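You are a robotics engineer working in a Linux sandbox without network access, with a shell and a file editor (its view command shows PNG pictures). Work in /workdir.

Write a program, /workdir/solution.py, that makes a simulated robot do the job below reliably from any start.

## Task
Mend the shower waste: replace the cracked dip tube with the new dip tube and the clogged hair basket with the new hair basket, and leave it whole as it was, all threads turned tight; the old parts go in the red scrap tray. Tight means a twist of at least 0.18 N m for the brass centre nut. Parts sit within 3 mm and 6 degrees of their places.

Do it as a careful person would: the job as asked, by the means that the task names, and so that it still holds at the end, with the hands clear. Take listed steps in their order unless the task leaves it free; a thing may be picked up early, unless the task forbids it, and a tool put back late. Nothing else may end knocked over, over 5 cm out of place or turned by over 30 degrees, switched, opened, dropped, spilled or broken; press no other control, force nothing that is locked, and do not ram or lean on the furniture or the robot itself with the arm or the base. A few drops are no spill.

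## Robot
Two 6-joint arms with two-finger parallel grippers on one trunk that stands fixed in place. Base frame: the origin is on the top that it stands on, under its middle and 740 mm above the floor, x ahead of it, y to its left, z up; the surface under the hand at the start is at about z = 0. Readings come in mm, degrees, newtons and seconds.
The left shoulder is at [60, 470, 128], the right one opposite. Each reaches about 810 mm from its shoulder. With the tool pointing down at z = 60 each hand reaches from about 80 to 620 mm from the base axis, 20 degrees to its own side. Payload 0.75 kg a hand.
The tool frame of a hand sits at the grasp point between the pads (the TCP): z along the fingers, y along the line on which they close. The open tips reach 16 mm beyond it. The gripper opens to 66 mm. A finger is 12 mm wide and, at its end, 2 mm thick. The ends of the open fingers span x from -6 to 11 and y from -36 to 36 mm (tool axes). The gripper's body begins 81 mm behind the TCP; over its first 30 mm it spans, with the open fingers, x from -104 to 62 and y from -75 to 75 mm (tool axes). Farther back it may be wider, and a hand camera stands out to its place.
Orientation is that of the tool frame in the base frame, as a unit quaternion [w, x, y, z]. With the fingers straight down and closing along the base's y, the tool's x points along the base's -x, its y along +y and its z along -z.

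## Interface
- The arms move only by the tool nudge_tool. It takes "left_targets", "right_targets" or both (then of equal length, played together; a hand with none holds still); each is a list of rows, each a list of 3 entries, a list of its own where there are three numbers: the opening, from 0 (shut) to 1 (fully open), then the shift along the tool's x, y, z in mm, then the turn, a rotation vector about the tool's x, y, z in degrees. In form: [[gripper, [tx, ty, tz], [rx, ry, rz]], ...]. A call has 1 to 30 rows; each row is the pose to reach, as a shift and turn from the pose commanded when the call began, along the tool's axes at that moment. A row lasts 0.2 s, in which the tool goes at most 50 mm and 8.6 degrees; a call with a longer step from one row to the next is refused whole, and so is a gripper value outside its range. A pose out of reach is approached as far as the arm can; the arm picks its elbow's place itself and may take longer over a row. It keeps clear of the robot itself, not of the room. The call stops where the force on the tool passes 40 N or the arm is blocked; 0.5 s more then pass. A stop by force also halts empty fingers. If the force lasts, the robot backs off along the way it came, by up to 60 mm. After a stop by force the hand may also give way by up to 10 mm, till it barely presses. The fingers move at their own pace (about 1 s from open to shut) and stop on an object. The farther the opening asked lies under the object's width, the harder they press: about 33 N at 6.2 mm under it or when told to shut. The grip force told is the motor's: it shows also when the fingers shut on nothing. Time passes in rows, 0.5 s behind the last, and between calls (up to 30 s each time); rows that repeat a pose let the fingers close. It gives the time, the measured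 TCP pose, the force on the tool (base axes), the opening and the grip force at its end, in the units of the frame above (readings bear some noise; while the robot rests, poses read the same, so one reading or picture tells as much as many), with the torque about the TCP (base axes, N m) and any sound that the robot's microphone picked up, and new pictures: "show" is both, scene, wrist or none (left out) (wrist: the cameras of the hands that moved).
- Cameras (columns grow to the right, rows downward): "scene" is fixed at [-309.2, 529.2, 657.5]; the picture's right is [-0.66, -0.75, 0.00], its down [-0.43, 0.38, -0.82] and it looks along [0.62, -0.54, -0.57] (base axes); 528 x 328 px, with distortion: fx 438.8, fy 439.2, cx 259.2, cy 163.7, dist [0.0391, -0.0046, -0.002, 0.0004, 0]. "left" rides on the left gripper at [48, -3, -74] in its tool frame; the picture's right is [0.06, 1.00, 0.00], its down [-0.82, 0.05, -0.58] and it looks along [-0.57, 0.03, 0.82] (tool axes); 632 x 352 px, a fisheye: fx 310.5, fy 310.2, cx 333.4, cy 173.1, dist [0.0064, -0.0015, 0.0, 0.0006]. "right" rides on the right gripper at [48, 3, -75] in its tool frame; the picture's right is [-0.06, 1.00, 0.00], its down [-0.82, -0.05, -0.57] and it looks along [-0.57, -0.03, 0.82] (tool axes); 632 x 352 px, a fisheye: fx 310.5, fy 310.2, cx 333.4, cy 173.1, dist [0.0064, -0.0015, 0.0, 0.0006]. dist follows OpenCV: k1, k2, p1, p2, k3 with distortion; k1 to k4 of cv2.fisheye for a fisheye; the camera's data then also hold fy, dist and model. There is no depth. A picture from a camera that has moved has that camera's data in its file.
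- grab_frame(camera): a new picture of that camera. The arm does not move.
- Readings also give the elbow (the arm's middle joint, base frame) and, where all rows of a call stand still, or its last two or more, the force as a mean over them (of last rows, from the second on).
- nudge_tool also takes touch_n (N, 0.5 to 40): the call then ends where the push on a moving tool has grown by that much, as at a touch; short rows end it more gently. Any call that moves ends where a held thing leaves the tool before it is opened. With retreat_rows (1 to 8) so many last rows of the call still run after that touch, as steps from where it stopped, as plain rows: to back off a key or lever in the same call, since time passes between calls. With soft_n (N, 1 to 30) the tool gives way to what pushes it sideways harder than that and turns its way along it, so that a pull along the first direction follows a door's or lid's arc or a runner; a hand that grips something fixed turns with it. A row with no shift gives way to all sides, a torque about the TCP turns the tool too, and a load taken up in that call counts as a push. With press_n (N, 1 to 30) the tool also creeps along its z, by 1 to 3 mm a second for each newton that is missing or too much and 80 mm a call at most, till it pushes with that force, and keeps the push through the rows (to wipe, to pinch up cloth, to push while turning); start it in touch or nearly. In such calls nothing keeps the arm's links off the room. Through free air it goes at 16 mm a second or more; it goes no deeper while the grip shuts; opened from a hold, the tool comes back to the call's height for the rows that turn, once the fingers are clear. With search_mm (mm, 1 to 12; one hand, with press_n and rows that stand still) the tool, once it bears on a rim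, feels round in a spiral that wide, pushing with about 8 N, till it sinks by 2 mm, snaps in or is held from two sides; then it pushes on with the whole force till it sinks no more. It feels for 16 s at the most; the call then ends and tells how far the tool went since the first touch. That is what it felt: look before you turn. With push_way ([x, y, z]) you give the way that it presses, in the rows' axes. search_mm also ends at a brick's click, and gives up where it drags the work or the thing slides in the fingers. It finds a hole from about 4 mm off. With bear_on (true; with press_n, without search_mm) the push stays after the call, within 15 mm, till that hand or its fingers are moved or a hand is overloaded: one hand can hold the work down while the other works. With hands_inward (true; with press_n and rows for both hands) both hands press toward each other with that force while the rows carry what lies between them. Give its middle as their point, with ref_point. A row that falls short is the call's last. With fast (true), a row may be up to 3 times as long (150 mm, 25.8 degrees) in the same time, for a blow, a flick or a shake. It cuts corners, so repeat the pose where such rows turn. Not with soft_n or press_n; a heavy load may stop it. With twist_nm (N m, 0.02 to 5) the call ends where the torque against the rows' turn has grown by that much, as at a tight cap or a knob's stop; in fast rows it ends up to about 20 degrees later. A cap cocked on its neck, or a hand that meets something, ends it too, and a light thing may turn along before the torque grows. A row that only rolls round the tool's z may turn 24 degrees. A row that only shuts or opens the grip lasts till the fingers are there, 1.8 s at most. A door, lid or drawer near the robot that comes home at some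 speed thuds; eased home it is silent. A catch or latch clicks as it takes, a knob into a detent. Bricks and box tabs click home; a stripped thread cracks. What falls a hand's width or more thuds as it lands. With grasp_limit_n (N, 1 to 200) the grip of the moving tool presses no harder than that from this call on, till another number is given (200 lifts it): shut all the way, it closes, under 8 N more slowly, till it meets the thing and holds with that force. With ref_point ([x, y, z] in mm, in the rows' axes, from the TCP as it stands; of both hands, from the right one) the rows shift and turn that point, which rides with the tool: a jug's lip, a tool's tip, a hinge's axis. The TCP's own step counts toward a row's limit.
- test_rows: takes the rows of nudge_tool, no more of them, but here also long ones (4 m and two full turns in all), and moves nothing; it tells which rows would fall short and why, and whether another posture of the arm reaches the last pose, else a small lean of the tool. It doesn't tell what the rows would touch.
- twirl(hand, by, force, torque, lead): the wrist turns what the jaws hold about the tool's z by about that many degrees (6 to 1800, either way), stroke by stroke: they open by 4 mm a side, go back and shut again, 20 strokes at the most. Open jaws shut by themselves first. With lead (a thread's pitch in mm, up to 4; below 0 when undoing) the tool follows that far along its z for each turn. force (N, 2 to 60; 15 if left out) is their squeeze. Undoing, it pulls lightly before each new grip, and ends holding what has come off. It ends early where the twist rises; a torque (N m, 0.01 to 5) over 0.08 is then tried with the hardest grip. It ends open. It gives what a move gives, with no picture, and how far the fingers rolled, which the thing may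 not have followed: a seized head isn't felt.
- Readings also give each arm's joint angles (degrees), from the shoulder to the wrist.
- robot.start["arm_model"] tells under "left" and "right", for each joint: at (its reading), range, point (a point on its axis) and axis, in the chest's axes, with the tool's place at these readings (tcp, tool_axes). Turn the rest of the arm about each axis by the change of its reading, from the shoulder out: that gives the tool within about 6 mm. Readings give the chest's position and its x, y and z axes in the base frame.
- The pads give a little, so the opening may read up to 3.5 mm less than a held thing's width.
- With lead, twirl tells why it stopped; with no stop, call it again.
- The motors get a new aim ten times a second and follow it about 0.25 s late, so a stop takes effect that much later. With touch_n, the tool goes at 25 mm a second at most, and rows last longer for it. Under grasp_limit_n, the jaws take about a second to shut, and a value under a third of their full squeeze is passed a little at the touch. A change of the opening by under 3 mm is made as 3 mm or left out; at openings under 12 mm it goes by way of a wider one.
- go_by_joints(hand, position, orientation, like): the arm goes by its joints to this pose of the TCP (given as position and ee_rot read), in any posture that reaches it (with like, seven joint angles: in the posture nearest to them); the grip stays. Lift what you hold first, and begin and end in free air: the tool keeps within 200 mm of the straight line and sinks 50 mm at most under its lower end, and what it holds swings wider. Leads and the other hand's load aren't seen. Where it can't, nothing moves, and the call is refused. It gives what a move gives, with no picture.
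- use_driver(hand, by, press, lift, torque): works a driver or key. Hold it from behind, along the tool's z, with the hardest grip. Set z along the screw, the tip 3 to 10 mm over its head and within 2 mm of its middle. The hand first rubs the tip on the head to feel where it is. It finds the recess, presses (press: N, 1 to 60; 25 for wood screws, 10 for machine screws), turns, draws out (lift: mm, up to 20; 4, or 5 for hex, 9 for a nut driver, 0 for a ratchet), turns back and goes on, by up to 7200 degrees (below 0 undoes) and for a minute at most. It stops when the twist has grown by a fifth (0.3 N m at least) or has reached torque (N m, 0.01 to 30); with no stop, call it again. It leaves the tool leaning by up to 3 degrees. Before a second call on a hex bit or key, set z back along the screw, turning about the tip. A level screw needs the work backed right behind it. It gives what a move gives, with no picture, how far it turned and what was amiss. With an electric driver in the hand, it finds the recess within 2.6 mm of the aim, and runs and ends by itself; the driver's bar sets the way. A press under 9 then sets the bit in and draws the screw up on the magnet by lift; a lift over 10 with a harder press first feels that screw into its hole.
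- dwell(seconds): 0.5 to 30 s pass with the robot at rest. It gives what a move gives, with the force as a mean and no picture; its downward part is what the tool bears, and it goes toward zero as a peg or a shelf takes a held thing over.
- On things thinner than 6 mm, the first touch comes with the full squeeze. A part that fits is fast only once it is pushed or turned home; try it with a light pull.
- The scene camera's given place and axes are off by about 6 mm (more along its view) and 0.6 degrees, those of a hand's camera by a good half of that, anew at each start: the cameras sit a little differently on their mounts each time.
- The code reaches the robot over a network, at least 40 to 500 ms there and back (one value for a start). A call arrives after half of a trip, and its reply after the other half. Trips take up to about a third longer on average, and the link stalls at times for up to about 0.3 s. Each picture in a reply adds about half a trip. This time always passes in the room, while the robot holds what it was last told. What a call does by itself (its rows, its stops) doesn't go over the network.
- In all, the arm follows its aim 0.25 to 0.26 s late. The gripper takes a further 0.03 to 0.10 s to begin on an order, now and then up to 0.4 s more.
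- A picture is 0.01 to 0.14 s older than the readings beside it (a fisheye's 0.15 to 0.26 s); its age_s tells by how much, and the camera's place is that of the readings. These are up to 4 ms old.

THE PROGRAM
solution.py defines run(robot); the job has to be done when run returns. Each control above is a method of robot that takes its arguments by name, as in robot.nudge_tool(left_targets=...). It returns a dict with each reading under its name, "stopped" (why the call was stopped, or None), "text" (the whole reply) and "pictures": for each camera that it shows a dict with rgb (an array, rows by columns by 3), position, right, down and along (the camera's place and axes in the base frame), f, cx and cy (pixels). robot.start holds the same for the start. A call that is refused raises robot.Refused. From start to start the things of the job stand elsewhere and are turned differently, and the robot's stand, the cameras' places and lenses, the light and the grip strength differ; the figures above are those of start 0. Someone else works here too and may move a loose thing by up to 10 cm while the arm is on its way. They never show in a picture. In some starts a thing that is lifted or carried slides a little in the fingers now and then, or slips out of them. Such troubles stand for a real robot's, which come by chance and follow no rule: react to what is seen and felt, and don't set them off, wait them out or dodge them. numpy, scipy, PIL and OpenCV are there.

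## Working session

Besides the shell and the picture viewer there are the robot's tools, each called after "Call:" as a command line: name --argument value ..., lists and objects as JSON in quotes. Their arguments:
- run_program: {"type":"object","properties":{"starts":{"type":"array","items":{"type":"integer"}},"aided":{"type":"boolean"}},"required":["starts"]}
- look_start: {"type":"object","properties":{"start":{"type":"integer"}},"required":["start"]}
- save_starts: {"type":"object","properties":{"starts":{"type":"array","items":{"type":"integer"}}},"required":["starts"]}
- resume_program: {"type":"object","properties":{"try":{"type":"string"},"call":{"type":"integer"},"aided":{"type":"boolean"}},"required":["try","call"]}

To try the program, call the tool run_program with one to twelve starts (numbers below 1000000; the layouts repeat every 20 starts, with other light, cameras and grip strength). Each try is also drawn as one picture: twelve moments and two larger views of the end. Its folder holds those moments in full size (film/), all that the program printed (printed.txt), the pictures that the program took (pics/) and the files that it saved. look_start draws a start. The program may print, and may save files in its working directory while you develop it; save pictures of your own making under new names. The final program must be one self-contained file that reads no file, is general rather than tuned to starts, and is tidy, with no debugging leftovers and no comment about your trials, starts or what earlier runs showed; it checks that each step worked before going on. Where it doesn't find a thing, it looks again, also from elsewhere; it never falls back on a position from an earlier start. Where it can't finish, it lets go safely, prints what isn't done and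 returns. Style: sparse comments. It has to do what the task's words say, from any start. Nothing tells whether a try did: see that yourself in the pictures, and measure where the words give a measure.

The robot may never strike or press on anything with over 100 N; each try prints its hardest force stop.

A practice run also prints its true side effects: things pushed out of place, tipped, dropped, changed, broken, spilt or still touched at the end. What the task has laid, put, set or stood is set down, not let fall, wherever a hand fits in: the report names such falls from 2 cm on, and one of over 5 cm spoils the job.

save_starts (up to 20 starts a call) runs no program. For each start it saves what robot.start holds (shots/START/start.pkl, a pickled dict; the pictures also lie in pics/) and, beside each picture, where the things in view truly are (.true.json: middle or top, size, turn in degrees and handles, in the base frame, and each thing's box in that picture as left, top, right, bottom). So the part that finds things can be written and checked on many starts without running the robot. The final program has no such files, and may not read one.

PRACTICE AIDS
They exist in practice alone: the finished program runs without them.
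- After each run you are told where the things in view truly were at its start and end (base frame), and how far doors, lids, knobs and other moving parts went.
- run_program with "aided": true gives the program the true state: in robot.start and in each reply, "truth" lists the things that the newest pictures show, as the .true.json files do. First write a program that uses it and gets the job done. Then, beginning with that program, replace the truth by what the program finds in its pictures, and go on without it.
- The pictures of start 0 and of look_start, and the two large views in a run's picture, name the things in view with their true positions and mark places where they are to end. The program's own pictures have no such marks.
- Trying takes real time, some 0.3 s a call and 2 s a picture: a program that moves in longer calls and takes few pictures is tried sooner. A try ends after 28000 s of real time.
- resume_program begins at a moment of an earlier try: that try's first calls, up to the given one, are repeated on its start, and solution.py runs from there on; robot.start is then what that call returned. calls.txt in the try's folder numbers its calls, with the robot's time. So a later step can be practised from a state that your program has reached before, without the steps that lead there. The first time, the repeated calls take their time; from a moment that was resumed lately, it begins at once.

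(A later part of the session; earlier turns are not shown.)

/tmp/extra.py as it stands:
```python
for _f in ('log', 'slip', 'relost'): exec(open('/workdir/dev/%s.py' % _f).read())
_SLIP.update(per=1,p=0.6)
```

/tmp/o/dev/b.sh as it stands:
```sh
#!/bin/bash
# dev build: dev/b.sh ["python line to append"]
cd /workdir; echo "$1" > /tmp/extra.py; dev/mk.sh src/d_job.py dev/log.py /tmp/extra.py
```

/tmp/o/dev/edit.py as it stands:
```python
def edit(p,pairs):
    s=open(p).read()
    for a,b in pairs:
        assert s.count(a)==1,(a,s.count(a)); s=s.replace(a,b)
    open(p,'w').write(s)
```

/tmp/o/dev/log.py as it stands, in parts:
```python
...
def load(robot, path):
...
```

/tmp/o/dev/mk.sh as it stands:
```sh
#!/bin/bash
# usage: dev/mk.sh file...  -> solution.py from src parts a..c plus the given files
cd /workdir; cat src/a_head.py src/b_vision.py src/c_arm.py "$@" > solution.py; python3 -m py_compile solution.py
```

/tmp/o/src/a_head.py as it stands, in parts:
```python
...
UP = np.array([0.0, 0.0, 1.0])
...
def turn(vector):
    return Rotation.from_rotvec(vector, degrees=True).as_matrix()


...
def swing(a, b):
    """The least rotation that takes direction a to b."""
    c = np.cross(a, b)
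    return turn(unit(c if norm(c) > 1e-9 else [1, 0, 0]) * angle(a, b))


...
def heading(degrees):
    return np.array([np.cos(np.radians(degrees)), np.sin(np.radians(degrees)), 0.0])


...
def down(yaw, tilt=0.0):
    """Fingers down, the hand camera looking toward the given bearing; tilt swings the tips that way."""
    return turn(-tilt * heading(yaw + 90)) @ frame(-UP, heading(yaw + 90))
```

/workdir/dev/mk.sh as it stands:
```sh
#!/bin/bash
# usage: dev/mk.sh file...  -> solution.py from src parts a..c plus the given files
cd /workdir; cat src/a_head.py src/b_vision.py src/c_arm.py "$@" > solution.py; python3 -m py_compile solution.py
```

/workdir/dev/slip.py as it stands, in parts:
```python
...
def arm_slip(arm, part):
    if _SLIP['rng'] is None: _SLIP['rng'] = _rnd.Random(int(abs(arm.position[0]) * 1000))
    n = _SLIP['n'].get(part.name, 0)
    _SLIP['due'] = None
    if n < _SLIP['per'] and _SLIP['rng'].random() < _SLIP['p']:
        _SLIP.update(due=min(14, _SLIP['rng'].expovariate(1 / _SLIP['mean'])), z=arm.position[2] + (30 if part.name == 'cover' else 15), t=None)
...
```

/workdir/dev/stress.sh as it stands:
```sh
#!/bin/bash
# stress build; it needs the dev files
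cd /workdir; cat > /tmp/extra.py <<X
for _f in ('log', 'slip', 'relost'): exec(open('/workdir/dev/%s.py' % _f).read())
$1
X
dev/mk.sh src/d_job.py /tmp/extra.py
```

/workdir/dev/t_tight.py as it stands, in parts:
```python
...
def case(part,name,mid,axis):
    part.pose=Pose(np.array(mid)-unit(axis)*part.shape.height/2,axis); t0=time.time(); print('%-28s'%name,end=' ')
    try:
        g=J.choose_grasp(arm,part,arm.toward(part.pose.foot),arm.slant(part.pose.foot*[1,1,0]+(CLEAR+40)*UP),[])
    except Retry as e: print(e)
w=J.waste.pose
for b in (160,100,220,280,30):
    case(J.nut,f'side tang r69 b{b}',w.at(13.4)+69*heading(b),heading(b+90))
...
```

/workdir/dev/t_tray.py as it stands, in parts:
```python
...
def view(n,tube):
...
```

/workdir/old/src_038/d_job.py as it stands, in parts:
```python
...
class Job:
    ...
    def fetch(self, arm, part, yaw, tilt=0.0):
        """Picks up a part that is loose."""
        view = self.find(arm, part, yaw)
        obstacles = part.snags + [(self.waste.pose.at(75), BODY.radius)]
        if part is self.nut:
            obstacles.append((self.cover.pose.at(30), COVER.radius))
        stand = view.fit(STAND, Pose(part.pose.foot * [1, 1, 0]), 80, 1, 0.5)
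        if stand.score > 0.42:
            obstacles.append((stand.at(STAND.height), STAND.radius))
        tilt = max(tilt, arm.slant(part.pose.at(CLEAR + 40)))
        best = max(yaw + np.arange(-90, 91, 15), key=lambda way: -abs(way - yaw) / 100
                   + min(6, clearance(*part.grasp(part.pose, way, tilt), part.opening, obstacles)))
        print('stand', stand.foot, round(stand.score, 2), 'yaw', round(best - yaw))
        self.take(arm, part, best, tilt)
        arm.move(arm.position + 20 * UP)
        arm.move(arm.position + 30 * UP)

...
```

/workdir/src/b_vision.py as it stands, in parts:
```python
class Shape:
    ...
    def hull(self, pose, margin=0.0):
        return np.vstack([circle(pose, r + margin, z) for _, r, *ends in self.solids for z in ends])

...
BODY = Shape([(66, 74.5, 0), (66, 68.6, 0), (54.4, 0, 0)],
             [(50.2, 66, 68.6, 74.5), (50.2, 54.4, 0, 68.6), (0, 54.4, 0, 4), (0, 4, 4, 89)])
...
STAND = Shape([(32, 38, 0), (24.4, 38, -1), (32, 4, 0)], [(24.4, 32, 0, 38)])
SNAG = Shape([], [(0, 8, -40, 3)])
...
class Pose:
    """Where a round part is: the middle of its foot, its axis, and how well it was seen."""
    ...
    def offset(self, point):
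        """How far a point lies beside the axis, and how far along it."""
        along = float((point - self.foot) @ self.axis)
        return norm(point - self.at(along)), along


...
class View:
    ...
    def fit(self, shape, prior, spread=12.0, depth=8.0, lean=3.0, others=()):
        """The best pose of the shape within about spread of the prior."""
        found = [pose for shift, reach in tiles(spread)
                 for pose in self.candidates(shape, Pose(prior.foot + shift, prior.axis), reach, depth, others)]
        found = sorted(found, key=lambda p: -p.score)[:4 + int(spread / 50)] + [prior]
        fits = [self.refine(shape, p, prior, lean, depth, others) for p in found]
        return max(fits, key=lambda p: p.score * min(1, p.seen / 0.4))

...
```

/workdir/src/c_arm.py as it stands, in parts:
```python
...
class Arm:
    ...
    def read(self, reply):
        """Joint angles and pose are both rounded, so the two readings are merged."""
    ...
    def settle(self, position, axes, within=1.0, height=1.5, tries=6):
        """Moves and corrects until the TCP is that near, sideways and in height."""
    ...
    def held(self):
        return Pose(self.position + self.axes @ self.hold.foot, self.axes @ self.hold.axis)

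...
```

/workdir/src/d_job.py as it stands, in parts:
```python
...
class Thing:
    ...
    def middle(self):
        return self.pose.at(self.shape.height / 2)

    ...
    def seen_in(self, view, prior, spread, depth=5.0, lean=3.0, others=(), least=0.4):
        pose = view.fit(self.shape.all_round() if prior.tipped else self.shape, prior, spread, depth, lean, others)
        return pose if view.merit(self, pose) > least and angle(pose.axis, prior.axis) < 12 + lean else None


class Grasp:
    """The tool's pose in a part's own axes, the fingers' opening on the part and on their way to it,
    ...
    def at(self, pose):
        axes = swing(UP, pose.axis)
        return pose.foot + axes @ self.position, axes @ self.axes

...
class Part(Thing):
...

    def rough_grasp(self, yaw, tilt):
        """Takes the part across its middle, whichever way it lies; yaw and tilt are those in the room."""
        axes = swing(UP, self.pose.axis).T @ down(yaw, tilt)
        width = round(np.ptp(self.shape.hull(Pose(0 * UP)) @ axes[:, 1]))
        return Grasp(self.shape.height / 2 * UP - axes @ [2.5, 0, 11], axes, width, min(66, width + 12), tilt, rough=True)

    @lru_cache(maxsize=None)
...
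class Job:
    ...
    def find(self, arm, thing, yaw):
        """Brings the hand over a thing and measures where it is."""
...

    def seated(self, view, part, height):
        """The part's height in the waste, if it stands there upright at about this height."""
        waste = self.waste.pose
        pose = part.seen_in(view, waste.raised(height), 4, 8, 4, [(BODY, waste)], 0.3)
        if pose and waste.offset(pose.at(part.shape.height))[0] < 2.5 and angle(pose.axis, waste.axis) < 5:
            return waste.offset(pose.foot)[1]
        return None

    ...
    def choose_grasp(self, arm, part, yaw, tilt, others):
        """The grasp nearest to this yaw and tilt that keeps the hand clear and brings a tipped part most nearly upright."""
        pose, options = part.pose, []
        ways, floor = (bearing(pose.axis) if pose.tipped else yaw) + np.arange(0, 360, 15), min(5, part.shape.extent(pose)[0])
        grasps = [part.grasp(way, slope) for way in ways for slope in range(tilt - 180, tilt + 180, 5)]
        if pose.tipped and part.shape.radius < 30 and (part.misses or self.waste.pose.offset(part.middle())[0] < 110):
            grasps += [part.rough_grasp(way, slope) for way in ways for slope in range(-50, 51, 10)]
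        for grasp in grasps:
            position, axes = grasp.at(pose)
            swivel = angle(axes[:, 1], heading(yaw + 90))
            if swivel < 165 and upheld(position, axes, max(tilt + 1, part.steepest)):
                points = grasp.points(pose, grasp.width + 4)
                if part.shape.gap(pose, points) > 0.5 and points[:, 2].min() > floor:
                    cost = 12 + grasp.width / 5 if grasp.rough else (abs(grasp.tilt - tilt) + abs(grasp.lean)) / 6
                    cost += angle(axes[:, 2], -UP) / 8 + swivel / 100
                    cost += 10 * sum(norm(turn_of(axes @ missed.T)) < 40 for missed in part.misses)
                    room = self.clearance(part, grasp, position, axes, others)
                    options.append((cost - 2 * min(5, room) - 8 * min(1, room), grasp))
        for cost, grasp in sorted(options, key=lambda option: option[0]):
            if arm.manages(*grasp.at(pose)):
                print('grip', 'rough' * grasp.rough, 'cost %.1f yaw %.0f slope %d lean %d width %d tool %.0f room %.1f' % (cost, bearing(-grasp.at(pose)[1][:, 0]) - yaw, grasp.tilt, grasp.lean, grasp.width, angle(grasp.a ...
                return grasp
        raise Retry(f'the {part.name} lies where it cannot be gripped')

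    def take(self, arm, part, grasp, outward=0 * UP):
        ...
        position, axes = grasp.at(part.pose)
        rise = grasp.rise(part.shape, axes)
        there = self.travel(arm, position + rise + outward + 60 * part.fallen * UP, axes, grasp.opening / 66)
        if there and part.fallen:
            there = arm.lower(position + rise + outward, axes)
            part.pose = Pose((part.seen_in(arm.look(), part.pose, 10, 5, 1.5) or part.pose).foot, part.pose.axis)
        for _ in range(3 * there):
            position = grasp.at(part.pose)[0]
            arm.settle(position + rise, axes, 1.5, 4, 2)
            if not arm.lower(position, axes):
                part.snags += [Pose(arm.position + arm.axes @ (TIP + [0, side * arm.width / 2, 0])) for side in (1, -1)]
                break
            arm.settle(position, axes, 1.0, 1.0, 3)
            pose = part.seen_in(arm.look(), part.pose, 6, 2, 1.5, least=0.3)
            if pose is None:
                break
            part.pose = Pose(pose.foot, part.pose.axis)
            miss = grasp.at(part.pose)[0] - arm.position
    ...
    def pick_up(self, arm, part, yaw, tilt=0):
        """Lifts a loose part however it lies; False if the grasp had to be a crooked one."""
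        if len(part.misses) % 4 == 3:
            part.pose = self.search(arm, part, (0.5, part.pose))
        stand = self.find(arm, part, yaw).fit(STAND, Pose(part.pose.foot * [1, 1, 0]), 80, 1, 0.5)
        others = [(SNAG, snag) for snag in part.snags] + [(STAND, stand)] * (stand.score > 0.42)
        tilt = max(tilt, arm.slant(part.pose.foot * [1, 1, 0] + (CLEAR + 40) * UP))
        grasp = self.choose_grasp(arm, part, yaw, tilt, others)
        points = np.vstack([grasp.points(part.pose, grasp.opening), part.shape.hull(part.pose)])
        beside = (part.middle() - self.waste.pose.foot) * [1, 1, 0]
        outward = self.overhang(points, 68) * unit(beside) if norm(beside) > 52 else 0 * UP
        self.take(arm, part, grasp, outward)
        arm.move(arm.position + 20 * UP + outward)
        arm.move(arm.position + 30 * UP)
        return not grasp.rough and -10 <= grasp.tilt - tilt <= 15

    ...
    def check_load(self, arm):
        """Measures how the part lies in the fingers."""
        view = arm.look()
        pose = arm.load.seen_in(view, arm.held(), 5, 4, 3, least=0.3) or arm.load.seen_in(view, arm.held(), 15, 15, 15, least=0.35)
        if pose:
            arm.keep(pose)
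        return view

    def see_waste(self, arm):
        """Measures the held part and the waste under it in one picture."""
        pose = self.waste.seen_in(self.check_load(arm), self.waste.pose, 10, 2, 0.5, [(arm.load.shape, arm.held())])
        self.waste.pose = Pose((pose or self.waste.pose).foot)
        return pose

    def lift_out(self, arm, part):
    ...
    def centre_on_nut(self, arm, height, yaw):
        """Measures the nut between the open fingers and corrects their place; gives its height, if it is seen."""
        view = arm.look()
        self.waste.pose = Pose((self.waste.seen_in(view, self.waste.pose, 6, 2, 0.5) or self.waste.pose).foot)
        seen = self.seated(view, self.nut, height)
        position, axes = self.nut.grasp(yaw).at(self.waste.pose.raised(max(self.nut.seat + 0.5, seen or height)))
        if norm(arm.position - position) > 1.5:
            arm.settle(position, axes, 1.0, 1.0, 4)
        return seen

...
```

```bash
cd /workdir; cat > /tmp/e.py <<'E'
exec(open('dev/edit.py').read())
edit('src/d_job.py',[
('''    def rough_grasp(self, yaw, tilt):
        """Takes the part across its middle, whichever way it lies; yaw and tilt are those in the room."""
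        axes = swing(UP, self.pose.axis).T @ down(yaw, tilt)
        width = round(np.ptp(self.shape.hull(Pose(0 * UP)) @ axes[:, 1]))
        return Grasp(self.shape.height / 2 * UP - axes @ [2.5, 0, 11], axes, width, min(66, width + 12), tilt, rough=True)
''','''    def rough_grasps(self, yaw, tilt):
        """Take the part across its middle, whichever way it lies, with the pads' middles or edges; the angles are the room's."""
        axes = swing(UP, self.pose.axis).T @ down(yaw, tilt)
        width = round(np.ptp(self.shape.hull(Pose(0 * UP)) @ axes[:, 1]))
        return [Grasp(self.shape.height / 2 * UP - axes @ [x, 0, 12.5], axes, width, min(66, width + 8), tilt, rough=True)
                for x in (3.5, 0, 7)]
'''),
('''            grasps += [part.rough_grasp(way, slope) for way in ways for slope in range(-50, 51, 10)]
''','''            grasps += [grasp for way in ways for slope in range(-50, 51, 10) for grasp in part.rough_grasps(way, slope)]
'''),
('''            arm.settle(position + rise, axes, 1.5, 4, 2)
''','''            arm.settle(position + rise, axes, 0.8 if part.fallen else 1.5, 4, 3)
'''),
('''        stand = self.find(arm, part, yaw).fit(STAND, Pose(part.pose.foot * [1, 1, 0]), 80, 1, 0.5)
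        others = [(SNAG, snag) for snag in part.snags] + [(STAND, stand)] * (stand.score > 0.42)
''','''        view = self.find(arm, part, yaw)
        stand = view.fit(STAND, Pose(part.pose.foot * [1, 1, 0]), 80, 1, 0.5)
        others = [(SNAG, snag) for snag in part.snags if self.waste.pose.offset(snag.foot)[0] > BODY.radius]
        others += [(STAND, stand)] * (stand.score > 0.42)
        if self.waste.pose.offset(part.middle())[0] < 100:
            self.follow_waste(view, 12, [(part.shape, part.pose)])
'''),
('''    def see_waste(self, arm):
        """Measures the held part and the waste under it in one picture."""
        pose = self.waste.seen_in(self.check_load(arm), self.waste.pose, 10, 2, 0.5, [(arm.load.shape, arm.held())])
        self.waste.pose = Pose((pose or self.waste.pose).foot)
        return pose
''','''    def see_waste(self, arm):
        """Measures the held part and the waste under it in one picture."""
        return self.follow_waste(self.check_load(arm), 10, [(arm.load.shape, arm.held())])
'''),
('''    def seated(self, view, part, height):
''','''    def follow_waste(self, view, spread, others=()):
        pose = self.waste.seen_in(view, self.waste.pose, spread, 2, 0.5, others)
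        self.waste.pose = Pose((pose or self.waste.pose).foot)
        return pose

    def seated(self, view, part, height):
'''),
('''        self.waste.pose = Pose((self.waste.seen_in(view, self.waste.pose, 6, 2, 0.5) or self.waste.pose).foot)
        seen =''','''        self.follow_waste(view, 6)
        seen ='''),
])
E
python3 /tmp/e.py; dev/b.sh; cat >> dev/t_tight.py <<'E'
    for sk in (23,45,68,-23,157): case(J.nut,f'in gap skew {sk} b{b}',w.at(68.4)+37.7*heading(b),heading(b+sk))
    case(J.nut,f'in gap 48 b{b}',w.at(67)+32*heading(b),turn(48*heading(b+90))@UP)
    case(J.nut,f'in gap 119 b{b}',w.at(69)+32*heading(b),turn(-119*heading(b+90))@UP)
E
sed -i 's/for b in (160,100,220,280,30):/for b in (135,300):/' dev/t_tight.py; python3 - <<'E'
s=open('/workdir/dev/t_tight.py').read().replace("\n\n    for sk","\n    for sk"); open('/workdir/dev/t_tight.py','w').write(s)
E
time python3 dev/t_tight.py; dev/stress.sh "relost('left','nut',[292,42,111]); resume('064_start133', 2); _STOP=3"
```

```text
side tang r69 b135           grip rough cost -0.4 yaw 15 slope 20 lean 0 width 14 tool 20 room 4.9
side skew r70 b135           grip rough cost 2.0 yaw 15 slope 20 lean 0 width 27 tool 20 room 7.0
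side rad r62 b135            grip  cost -1.2 yaw 15 slope -50 lean 20 width 25 tool 40 room 7.2
up r69 b135                  grip  cost -12.0 yaw 15 slope 15 lean 0 width 25 tool 15 room 4.3
down r69 b135                grip rough cost 2.1 yaw 16 slope 20 lean 0 width 27 tool 20 room 5.2
in gap tang b135             grip rough cost -1.2 yaw 14 slope 10 lean 0 width 14 tool 10 room 4.7
in gap rad b135              grip rough cost 7.2 yaw 14 slope -10 lean 0 width 27 tool 10 room 1.8
basket side tang b135        grip rough cost 3.0 yaw 14 slope 10 lean 0 width 38 tool 10 room 9.1
in gap skew 23 b135          grip rough cost 8.3 yaw 7 slope -10 lean 0 width 29 tool 10 room 1.4
in gap skew 45 b135          grip rough cost 3.0 yaw 14 slope -10 lean 0 width 27 tool 10 room 3.9
in gap skew 68 b135          grip rough cost 2.4 yaw 7 slope 0 lean 0 width 19 tool 0 room 2.7
in gap skew -23 b135         grip rough cost 8.3 yaw 7 slope -10 lean 0 width 29 tool 10 room 1.4
in gap skew 157 b135         grip rough cost 8.3 yaw 6 slope -10 lean 0 width 29 tool 10 room 1.4
in gap 48 b135               grip rough cost 2.6 yaw 14 slope 0 lean 0 width 27 tool 0 room 3.5
in gap 119 b135              grip rough cost 0.4 yaw 15 slope 0 lean 0 width 27 tool 0 room 4.6
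side tang r69 b300           grip rough cost 35.8 yaw -1 slope 20 lean 0 width 14 tool 20 room -1.8
side skew r70 b300           grip rough cost 36.7 yaw 149 slope -10 lean 0 width 19 tool 10 room -1.8
side rad r62 b300            grip rough cost 38.2 yaw -1 slope 20 lean 0 width 27 tool 20 room -1.8
up r69 b300                  grip  cost 20.6 yaw 15 slope 15 lean 0 width 25 tool 15 room -1.8
down r69 b300                grip rough cost 36.9 yaw -1 slope 20 lean 0 width 27 tool 20 room -1.7
in gap tang b300             grip rough cost 0.8 yaw -1 slope 10 lean 0 width 14 tool 10 room 3.6
in gap rad b300              grip rough cost 5.5 yaw -1 slope 10 lean 0 width 27 tool 10 room 2.6
basket side tang b300        grip  cost 29.8 yaw 65 slope 42 lean 0 width 47 tool 44 room -2.0
in gap skew 23 b300          grip rough cost 7.5 yaw -8 slope 10 lean 0 width 29 tool 10 room 1.8
in gap skew 45 b300          grip rough cost 2.7 yaw -1 slope 10 lean 0 width 27 tool 10 room 4.0
in gap skew 68 b300          grip rough cost 5.4 yaw -8 slope 10 lean 0 width 19 tool 10 room 1.9
in gap skew -23 b300         grip rough cost 7.4 yaw 5 slope 10 lean 0 width 29 tool 10 room 1.8
in gap skew 157 b300         grip rough cost 7.4 yaw 6 slope 10 lean 0 width 29 tool 10 room 1.8
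in gap 48 b300               grip  cost -2.7 yaw -1 slope 53 lean -10 width 25 tool 5 room 2.3
in gap 119 b300              grip rough cost 3.5 yaw -1 slope 10 lean 0 width 27 tool 10 room 3.6
real	0m33.110s
user	0m31.876s
sys	0m0.746s
```

Call:
resume_program --try "064_start133" --call 185 --aided true

```text
start 133: the program ran to its end; ended at 639 s after 103 calls; force stops 0; side effects: none; picture: runs/065_start133/film.png
truly, at the start (base frame, mm): shower waste body middle [348.0, 12.0, 45.0], turned -106.0 degrees; new dip tube middle [361.0, 246.0, 30.0], turned -91.0 degrees; new hair basket middle [246.0, 228.0, 21.0], turned -91.0 degrees; chrome waste cover middle [338.0, 15.0, 90.0], turned -106.0 degrees; cracked dip tube middle [338.0, 15.0, 42.0], turned -106.0 degrees; red scrap tray top [271.0, -235.0, 4.0], turned -83.0 degrees; waste spares tray middle [317.0, 267.0, 19.0], turned -91.0 degrees; red scrap tray middle [271.0, -235.0, 14.0], turned -83.0 degrees; shower waste leaflet middle [571.0, 3.0, 133.0], turned -90.0 degrees
truly, at the end (base frame, mm): shower waste body middle [349.0, 9.0, 45.0], turned -105.0 degrees; new dip tube middle [361.0, 246.0, 30.0], turned -91.0 degrees; new hair basket middle [246.0, 228.0, 21.0], turned -91.0 degrees; brass centre nut middle [149.0, 138.0, 7.0], turned -63.0 degrees; chrome waste cover middle [70.0, 203.0, 23.0], turned -107.0 degrees; cracked dip tube middle [340.0, 12.0, 42.0], turned -105.0 degrees; clogged hair basket middle [340.0, 12.0, 60.0], turned -105.0 degrees; red scrap tray top [271.0, -235.0, 4.0], turned -83.0 degrees; red scrap tray middle [271.0, -235.0, 14.0], turned -83.0 degrees; waste spares tray middle [317.0, 267.0, 19.0], turned -91.0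 degrees; tap grease tub middle [480.0, -510.0, 20.0], turned -110.0 degrees
t528 Again: the nut got away.
t593 Again: the nut got away.
```

```bash
cd /workdir; cat runs/065_start133/dev.txt | cut -c1-130 | sed 's/: the force on the tool.*//'; grep -B3 -A22 "t8[67][0-9] undo_nut\|t8[67][0-9] do_up" runs/064_start132/dev.txt | cut -c1-130 | sed 's/: the force on the tool.*//' | head -50
```

```text
1 t421 locate left nut
4 t424 search left nut
6 t431 examine left nut
examined 0.64 (array([312.3,  37.9,  66.6]), 91)
     T brass centre nut [313.0, 39.0, 67.0] yaw -159.0 tilt 90 [51.0, 84.0]
12 t452 undo_nut 
12 t452 pick_up left nut
grip rough cost 8.8 yaw -17 slope -10 lean 0 width 29 tool 10 room 1.2
15 t464 take left nut
  ! 17 468.4 left stopped in row 3 (left hand)
28 t484 park left
spot [148. 136.   0.] 50.399994 [  0.  40. -40.  80. -80.]
  SLIP nut [152.  130.3  21.8]
33 t494 locate left nut
36 t497 search left nut
39 t503 examine left nut
examined 0.76 (array([151.3, 125.5,   6.4]), 1)
     T brass centre nut [153.0, 127.0, 7.0] yaw -57.0 tilt 0 [0.0, 14.0]
Again: the nut got away.
50 t528 undo_nut 
50 t528 pick_up left nut
grip  cost -18.0 yaw 0 slope 0 lean 0 width 25 tool 0 room 22.7
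54 t542 take left nut
  ! 63 558.4 left stopped in row 3 (left hand): the held thing left the tool; the commanded pose is now the measured one
64 t559 locate left nut
67 t562 search left nut
70 t569 examine left nut
examined 0.77 (array([150.7, 123.1,   6.3]), 1)
     T brass centre nut [152.0, 125.0, 7.0] yaw -63.0 tilt 0 [0.0, 14.0]
Again: the nut got away.
81 t593 undo_nut 
81 t593 pick_up left nut
grip  cost -18.0 yaw 0 slope 0 lean 0 width 25 tool 0 room 23.5
85 t607 take left nut
95 t624 park left
spot [148. 136.   0.] 50.399994 [  0.  40. -40.  80. -80.]
102 t634 leave 
examined 0.74 (array([-29.3, 308.7,   6.4]), 179)
Again: the nut got away.
[s7.pkl call 364]
364 t868 do_up_nut 
364 t868 pick_up left nut
grip  cost 28.3 yaw 3 slope 150 lean -105 width 25 tool 30 room 10.2
368 t884 take left nut
  ! 375 900.7 left left hand out of reach, approached as far as the arm can: row 6 (row 6: the arm would meet the robot's body; sh
  ! 376 902.1 left left hand out of reach, approached as far as the arm can: row 3 (row 3: the arm would meet the robot's body; sh
  ! 377 903.4 left left hand out of reach, approached as far as the arm can: row 2 (row 2: the arm would meet the robot's body; sh
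Again: the nut could not be gripped.
[s7.pkl call 380]
380 t907 do_up_nut 
380 t907 pick_up left nut
grip rough cost 0.2 yaw -84 slope 0 lean 0 width 27 tool 0 room 5.2
384 t915 take left nut
396 t942 park left
spot [-56. 276.   0.] 88.0 [  0.  40. -40. -80.]
405 t961 examine left nut
examined 0.75 (array([-56.2, 277.4,   6.5]), 179)
     T brass centre nut [-56.0, 274.0, 7.0] yaw 111.0 tilt 180 [0.0, 14.0]
418 t997 pick_up left nut
grip  cost 28.3 yaw 3 slope 150 lean -105 width 25 tool 30 room 8.3
422 t1014 take left nut
434 t1037 park left
spot [-56. 276.   0.] 88.0 [  0.  40. -40.]
```

```bash
cd /workdir; sed -i "s/    if n < _SLIP\['per'\] and /    if part.name == _SLIP.get('only', part.name) and n < _SLIP['per'] and /" dev/slip.py; dev/stress.sh "_SLIP.update(per=1,p=1,mean=1.6,only='nut'); _STOP=3"
```

```text
(no output)
```

Call:
run_program --starts '[140,141,142,143,146,148,149,151,154,156]' --aided true

```text
start 140: the program ran to its end; ended at 373 s after 171 calls; force stops 0; side effects: none; picture: runs/066_start140/film.png
truly, at the start (base frame, mm): shower waste body middle [285.0, -32.0, 45.0], turned -95.0 degrees; new dip tube middle [269.0, 302.0, 28.0], turned -171.0 degrees; new hair basket middle [263.0, 166.0, 19.0], turned -88.0 degrees; chrome waste cover middle [275.0, -31.0, 90.0], turned -95.0 degrees; cracked dip tube middle [275.0, -31.0, 42.0], turned -95.0 degrees; red scrap tray top [252.0, -283.0, 4.0], turned -108.0 degrees; shower waste leaflet middle [533.0, -52.0, 133.0], turned -90.0 degrees; waste spares tray middle [275.0, 235.0, 19.0], turned -90.0 degrees; red scrap tray middle [252.0, -283.0, 14.0], turned -108.0 degrees
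truly, at the end (base frame, mm): shower waste body middle [287.0, -30.0, 45.0], turned -94.0 degrees; new dip tube middle [269.0, 302.0, 28.0], turned -171.0 degrees; new hair basket middle [263.0, 166.0, 19.0], turned -88.0 degrees; brass centre nut middle [112.0, -112.0, 7.0], turned -54.0 degrees; chrome waste cover middle [59.0, -199.0, 23.0], turned -95.0 degrees; cracked dip tube middle [276.0, -29.0, 42.0], turned -94.0 degrees; clogged hair basket middle [276.0, -29.0, 60.0], turned -94.0 degrees; red scrap tray top [252.0, -283.0, 4.0], turned -108.0 degrees; red scrap tray middle [252.0, -283.0, 14.0], turned -108.0 degrees; waste spares tray middle [275.0, 235.0, 19.0], turned -90.0 degrees; thread tape reel middle [412.0, 557.0, 23.0], turned -90.0 degrees; thread tape reel middle [410.0, 560.0, 8.0], turned -90.0 degrees; tap grease tub middle [430.0, -560.0, 20.0], turned -110.0 degrees
t325 Again: the nut got away.

start 141: the program ran to its end; ended at 515 s after 232 calls; force stops 0; side effects: none; picture: runs/066_start141/film.png
truly, at the start (base frame, mm): shower waste body middle [204.0, -27.0, 45.0], turned -76.0 degrees; new dip tube middle [316.0, 295.0, 28.0], turned 53.0 degrees; new hair basket middle [199.0, 262.0, 19.0], turned -167.0 degrees; chrome waste cover middle [194.0, -29.0, 90.0], turned -76.0 degrees; cracked dip tube middle [194.0, -29.0, 42.0], turned -76.0 degrees; clogged hair basket middle [194.0, -29.0, 60.0], turned -76.0 degrees; red scrap tray top [285.0, -242.0, 4.0], turned -91.0 degrees; waste spares tray middle [275.0, 235.0, 19.0], turned -90.0 degrees; shower waste leaflet middle [527.0, -18.0, 133.0], turned -88.0 degrees; red scrap tray middle [285.0, -242.0, 14.0], turned -91.0 degrees
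truly, at the end (base frame, mm): shower waste body middle [204.0, -28.0, 45.0], turned -74.0 degrees; new dip tube middle [316.0, 295.0, 28.0], turned 53.0 degrees; new hair basket middle [199.0, 262.0, 19.0], turned -167.0 degrees; brass centre nut middle [116.0, -118.0, 7.0], turned -52.0 degrees; chrome waste cover middle [63.0, -205.0, 23.0], turned -77.0 degrees; cracked dip tube middle [194.0, -31.0, 42.0], turned -75.0 degrees; clogged hair basket middle [194.0, -31.0, 60.0], turned -69.0 degrees; red scrap tray top [285.0, -242.0, 4.0], turned -91.0 degrees; red scrap tray middle [285.0, -242.0, 14.0], turned -91.0 degrees; waste spares tray middle [275.0, 235.0, 19.0], turned -90.0 degrees; thread tape reel middle [412.0, 557.0, 23.0], turned -90.0 degrees; thread tape reel middle [410.0, 560.0, 8.0], turned -90.0 degrees; tap grease tub middle [430.0, -560.0, 20.0], turned -110.0 degrees
t317 Again: the nut got away.

start 142: the program ran to its end; ended at 381 s after 186 calls; force stops 0; side effects: none; picture: runs/066_start142/film.png
truly, at the start (base frame, mm): shower waste body middle [354.0, -116.0, 45.0], turned -70.0 degrees; new dip tube middle [362.0, 187.0, 29.0], turned -21.0 degrees; new hair basket middle [250.0, 154.0, 19.0], turned -1.0 degrees; chrome waste cover middle [344.0, -120.0, 90.0], turned -70.0 degrees; cracked dip tube middle [344.0, -120.0, 42.0], turned -70.0 degrees; red scrap tray top [288.0, -349.0, 4.0], turned -87.0 degrees; red scrap tray middle [288.0, -349.0, 14.0], turned -87.0 degrees; waste spares tray middle [302.0, 144.0, 19.0], turned -88.0 degrees; shower waste leaflet middle [570.0, -100.0, 133.0], turned -90.0 degrees
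truly, at the end (base frame, mm): shower waste body middle [338.0, -132.0, 45.0], turned 147.0 degrees; new dip tube middle [362.0, 187.0, 29.0], turned -21.0 degrees; new hair basket middle [250.0, 154.0, 19.0], turned -1.0 degrees; brass centre nut middle [163.0, -163.0, 7.0], turned -33.0 degrees; chrome waste cover middle [67.0, -199.0, 23.0], turned -71.0 degrees; cracked dip tube middle [344.0, -123.0, 42.0], turned 147.0 degrees; clogged hair basket middle [344.0, -123.0, 60.0], turned 147.0 degrees; red scrap tray top [288.0, -349.0, 4.0], turned -87.0 degrees; red scrap tray middle [288.0, -349.0, 14.0], turned -87.0 degrees; waste spares tray middle [302.0, 144.0, 19.0], turned -88.0 degrees; thread tape reel middle [462.0, 457.0, 23.0], turned -90.0 degrees; thread tape reel middle [460.0, 460.0, 8.0], turned -90.0 degrees
t307 Again: the nut got away.

start 143: the program ran to its end; ended at 360 s after 187 calls; force stops 0; side effects: none; picture: runs/066_start143/film.png
truly, at the start (base frame, mm): shower waste body middle [335.0, 52.0, 45.0], turned -131.0 degrees; new dip tube middle [387.0, 342.0, 29.0], turned 110.0 degrees; new hair basket middle [250.0, 266.0, 21.0], turned -90.0 degrees; chrome waste cover middle [327.0, 59.0, 90.0], turned -131.0 degrees; clogged hair basket middle [327.0, 59.0, 60.0], turned -131.0 degrees; red scrap tray top [283.0, -230.0, 4.0], turned -113.0 degrees; red scrap tray middle [283.0, -230.0, 14.0], turned -113.0 degrees; waste spares tray middle [320.0, 306.0, 19.0], turned -90.0 degrees; shower waste leaflet middle [576.0, 117.0, 133.0], turned -91.0 degrees
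truly, at the end (base frame, mm): shower waste body middle [337.0, 49.0, 45.0], turned -129.0 degrees; new dip tube middle [387.0, 342.0, 29.0], turned 110.0 degrees; new hair basket middle [250.0, 266.0, 21.0], turned -90.0 degrees; brass centre nut middle [138.0, 130.0, 7.0], turned -101.0 degrees; chrome waste cover middle [66.0, 205.0, 23.0], turned -130.0 degrees; cracked dip tube middle [329.0, 55.0, 42.0], turned -129.0 degrees; clogged hair basket middle [329.0, 55.0, 60.0], turned -129.0 degrees; red scrap tray top [283.0, -230.0, 4.0], turned -113.0 degrees; red scrap tray middle [283.0, -230.0, 14.0], turned -113.0 degrees; waste spares tray middle [320.0, 306.0, 19.0], turned -90.0 degrees; tap grease tub middle [480.0, -510.0, 20.0], turned -110.0 degrees
t310 Again: the nut got away.

start 146: the program ran to its end; ended at 533 s after 244 calls; force stops 0; side effects: none; picture: runs/066_start146/film.png
truly, at the start (base frame, mm): shower waste body middle [328.0, 40.0, 45.0], turned -62.0 degrees; new dip tube middle [370.0, 265.0, 30.0], turned -90.0 degrees; new hair basket middle [255.0, 245.0, 21.0], turned -90.0 degrees; chrome waste cover middle [319.0, 36.0, 90.0], turned -62.0 degrees; red scrap tray top [252.0, -227.0, 4.0], turned -66.0 degrees; waste spares tray middle [325.0, 285.0, 19.0], turned -90.0 degrees; shower waste leaflet middle [587.0, 45.0, 133.0], turned -90.0 degrees; red scrap tray middle [252.0, -227.0, 14.0], turned -66.0 degrees
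truly, at the end (base frame, mm): shower waste body middle [330.0, 37.0, 45.0], turned -60.0 degrees; new dip tube middle [370.0, 265.0, 30.0], turned -90.0 degrees; new hair basket middle [255.0, 245.0, 21.0], turned -90.0 degrees; brass centre nut middle [150.0, 130.0, 7.0], turned 174.0 degrees; chrome waste cover middle [71.0, 198.0, 23.0], turned -62.0 degrees; cracked dip tube middle [322.0, 32.0, 42.0], turned -60.0 degrees; clogged hair basket middle [322.0, 32.0, 60.0], turned -60.0 degrees; red scrap tray top [252.0, -227.0, 4.0], turned -66.0 degrees; red scrap tray middle [252.0, -227.0, 14.0], turned -66.0 degrees; waste spares tray middle [325.0, 285.0, 19.0], turned -90.0 degrees; tap grease tub middle [480.0, -510.0, 20.0], turned -110.0 degrees
t311 Again: the nut got away.

start 148: the program ran to its end; ended at 387 s after 181 calls; force stops 0; side effects: none; picture: runs/066_start148/film.png
truly, at the start (base frame, mm): shower waste body middle [295.0, -52.0, 45.0], turned -59.0 degrees; new dip tube middle [256.0, 255.0, 28.0], turned 85.0 degrees; new hair basket middle [267.0, 127.0, 19.0], turned 37.0 degrees; chrome waste cover middle [286.0, -57.0, 90.0], turned -59.0 degrees; red scrap tray top [278.0, -327.0, 4.0], turned -68.0 degrees; waste spares tray middle [255.0, 191.0, 19.0], turned -82.0 degrees; red scrap tray middle [278.0, -327.0, 14.0], turned -68.0 degrees; shower waste leaflet middle [573.0, -72.0, 133.0], turned -88.0 degrees
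truly, at the end (base frame, mm): shower waste body middle [291.0, -51.0, 45.0], turned -43.0 degrees; new dip tube middle [256.0, 255.0, 28.0], turned 85.0 degrees; new hair basket middle [267.0, 127.0, 19.0], turned 37.0 degrees; brass centre nut middle [150.0, -137.0, 7.0], turned -84.0 degrees; chrome waste cover middle [70.0, -201.0, 23.0], turned -59.0 degrees; cracked dip tube middle [284.0, -58.0, 42.0], turned -43.0 degrees; clogged hair basket middle [284.0, -58.0, 60.0], turned -43.0 degrees; red scrap tray top [278.0, -327.0, 4.0], turned -68.0 degrees; red scrap tray middle [278.0, -327.0, 14.0], turned -68.0 degrees; waste spares tray middle [255.0, 191.0, 19.0], turned -82.0 degrees; thread tape reel middle [462.0, 507.0, 23.0], turned -90.0 degrees; thread tape reel middle [460.0, 510.0, 8.0], turned -90.0 degrees
t311 Again: the nut got away.

start 149: the program ran to its end; ended at 375 s after 178 calls; force stops 0; side effects: none; picture: runs/066_start149/film.png
truly, at the start (base frame, mm): shower waste body middle [304.0, -12.0, 45.0], turned -91.0 degrees; new dip tube middle [371.0, 251.0, 28.0], turned 75.0 degrees; new hair basket middle [255.0, 145.0, 21.0], turned -90.0 degrees; chrome waste cover middle [294.0, -12.0, 90.0], turned -91.0 degrees; red scrap tray top [307.0, -261.0, 4.0], turned -75.0 degrees; waste spares tray middle [325.0, 185.0, 19.0], turned -90.0 degrees; red scrap tray middle [307.0, -261.0, 14.0], turned -75.0 degrees; shower waste leaflet middle [575.0, -72.0, 133.0], turned -90.0 degrees
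truly, at the end (base frame, mm): shower waste body middle [302.0, -15.0, 45.0], turned -89.0 degrees; new dip tube middle [371.0, 251.0, 28.0], turned 75.0 degrees; new hair basket middle [255.0, 145.0, 21.0], turned -90.0 degrees; brass centre nut middle [150.0, -135.0, 7.0], turned -112.0 degrees; chrome waste cover middle [69.0, -199.0, 23.0], turned -91.0 degrees; cracked dip tube middle [292.0, -15.0, 42.0], turned -89.0 degrees; clogged hair basket middle [292.0, -15.0, 60.0], turned -89.0 degrees; red scrap tray top [307.0, -261.0, 4.0], turned -75.0 degrees; red scrap tray middle [307.0, -261.0, 14.0], turned -75.0 degrees; waste spares tray middle [325.0, 185.0, 19.0], turned -90.0 degrees; thread tape reel middle [462.0, 507.0, 23.0], turned -90.0 degrees; thread tape reel middle [460.0, 510.0, 8.0], turned -90.0 degrees
t327 Again: the nut got away.

start 151: the program ran to its end; ended at 487 s after 232 calls; force stops 0; side effects: none; picture: runs/066_start151/film.png
truly, at the start (base frame, mm): shower waste body middle [252.0, -57.0, 45.0], turned -78.0 degrees; new dip tube middle [345.0, 211.0, 29.0], turned 2.0 degrees; new hair basket middle [281.0, 117.0, 19.0], turned 164.0 degrees; chrome waste cover middle [242.0, -59.0, 90.0], turned -78.0 degrees; red scrap tray top [311.0, -333.0, 4.0], turned -109.0 degrees; waste spares tray middle [291.0, 168.0, 19.0], turned -96.0 degrees; shower waste leaflet middle [570.0, 50.0, 133.0], turned -92.0 degrees; red scrap tray middle [311.0, -333.0, 14.0], turned -109.0 degrees
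truly, at the end (base frame, mm): shower waste body middle [252.0, -57.0, 45.0], turned -78.0 degrees; new dip tube middle [345.0, 211.0, 29.0], turned 2.0 degrees; new hair basket middle [281.0, 117.0, 19.0], turned 164.0 degrees; brass centre nut middle [166.0, -220.0, 7.0], turned -6.0 degrees; chrome waste cover middle [65.0, -199.0, 23.0], turned -78.0 degrees; cracked dip tube middle [242.0, -59.0, 42.0], turned -78.0 degrees; clogged hair basket middle [242.0, -59.0, 60.0], turned -77.0 degrees; red scrap tray top [311.0, -333.0, 4.0], turned -109.0 degrees; red scrap tray middle [311.0, -333.0, 14.0], turned -109.0 degrees; waste spares tray middle [291.0, 168.0, 19.0], turned -96.0 degrees; thread tape reel middle [462.0, 507.0, 23.0], turned -90.0 degrees; thread tape reel middle [460.0, 510.0, 8.0], turned -90.0 degrees
t298 Again: the nut got away.

start 154: the program ran to its end; ended at 743 s after 332 calls; force stops 0; side effects: none; picture: runs/066_start154/film.png
truly, at the start (base frame, mm): shower waste body middle [365.0, 11.0, 45.0], turned -93.0 degrees; new dip tube middle [358.0, 238.0, 30.0], turned -95.0 degrees; new hair basket middle [253.0, 290.0, 19.0], turned 153.0 degrees; chrome waste cover middle [354.0, 11.0, 90.0], turned -93.0 degrees; cracked dip tube middle [354.0, 11.0, 42.0], turned -93.0 degrees; red scrap tray top [275.0, -191.0, 4.0], turned -84.0 degrees; waste spares tray middle [315.0, 262.0, 19.0], turned -95.0 degrees; red scrap tray middle [275.0, -191.0, 14.0], turned -84.0 degrees; shower waste leaflet middle [577.0, 0.0, 133.0], turned -92.0 degrees; thread tape reel middle [462.0, 557.0, 23.0], turned -90.0 degrees; thread tape reel middle [460.0, 560.0, 8.0], turned -90.0 degrees
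truly, at the end (base frame, mm): shower waste body middle [368.0, 5.0, 45.0], turned -89.0 degrees; new dip tube middle [358.0, 238.0, 30.0], turned -95.0 degrees; new hair basket middle [253.0, 290.0, 19.0], turned 153.0 degrees; brass centre nut middle [143.0, 137.0, 7.0], turned -64.0 degrees; chrome waste cover middle [63.0, 201.0, 23.0], turned -92.0 degrees; cracked dip tube middle [358.0, 5.0, 42.0], turned -89.0 degrees; clogged hair basket middle [358.0, 6.0, 60.0], turned -88.0 degrees; red scrap tray top [275.0, -191.0, 4.0], turned -84.0 degrees; waste spares tray middle [315.0, 262.0, 19.0], turned -95.0 degrees; red scrap tray middle [275.0, -191.0, 14.0], turned -84.0 degrees; thread tape reel middle [462.0, 557.0, 23.0], turned -90.0 degrees
t342 Again: the nut got away.
t404 Again: the nut got away.

start 156: the program ran to its end; ended at 382 s after 195 calls; force stops 0; side effects: none; picture: runs/066_start156/film.png
truly, at the start (base frame, mm): shower waste body middle [354.0, 11.0, 45.0], turned -100.0 degrees; new dip tube middle [356.0, 234.0, 30.0], turned -89.0 degrees; new hair basket middle [261.0, 275.0, 19.0], turned -158.0 degrees; chrome waste cover middle [344.0, 13.0, 90.0], turned -100.0 degrees; clogged hair basket middle [344.0, 13.0, 60.0], turned -100.0 degrees; red scrap tray top [265.0, -251.0, 4.0], turned -73.0 degrees; shower waste leaflet middle [569.0, 3.0, 133.0], turned -93.0 degrees; waste spares tray middle [310.0, 253.0, 19.0], turned -89.0 degrees; red scrap tray middle [265.0, -251.0, 14.0], turned -73.0 degrees
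truly, at the end (base frame, mm): shower waste body middle [353.0, 13.0, 45.0], turned -99.0 degrees; new dip tube middle [356.0, 234.0, 30.0], turned -89.0 degrees; new hair basket middle [261.0, 275.0, 19.0], turned -158.0 degrees; brass centre nut middle [126.0, 122.0, 7.0], turned -102.0 degrees; chrome waste cover middle [61.0, 201.0, 23.0], turned -100.0 degrees; cracked dip tube middle [343.0, 15.0, 42.0], turned -99.0 degrees; clogged hair basket middle [343.0, 15.0, 60.0], turned -99.0 degrees; red scrap tray top [265.0, -251.0, 4.0], turned -73.0 degrees; red scrap tray middle [265.0, -251.0, 14.0], turned -73.0 degrees; waste spares tray middle [310.0, 253.0, 19.0], turned -89.0 degrees; thread tape reel middle [462.0, 557.0, 23.0], turned -90.0 degrees
t331 Again: the nut got away.
```

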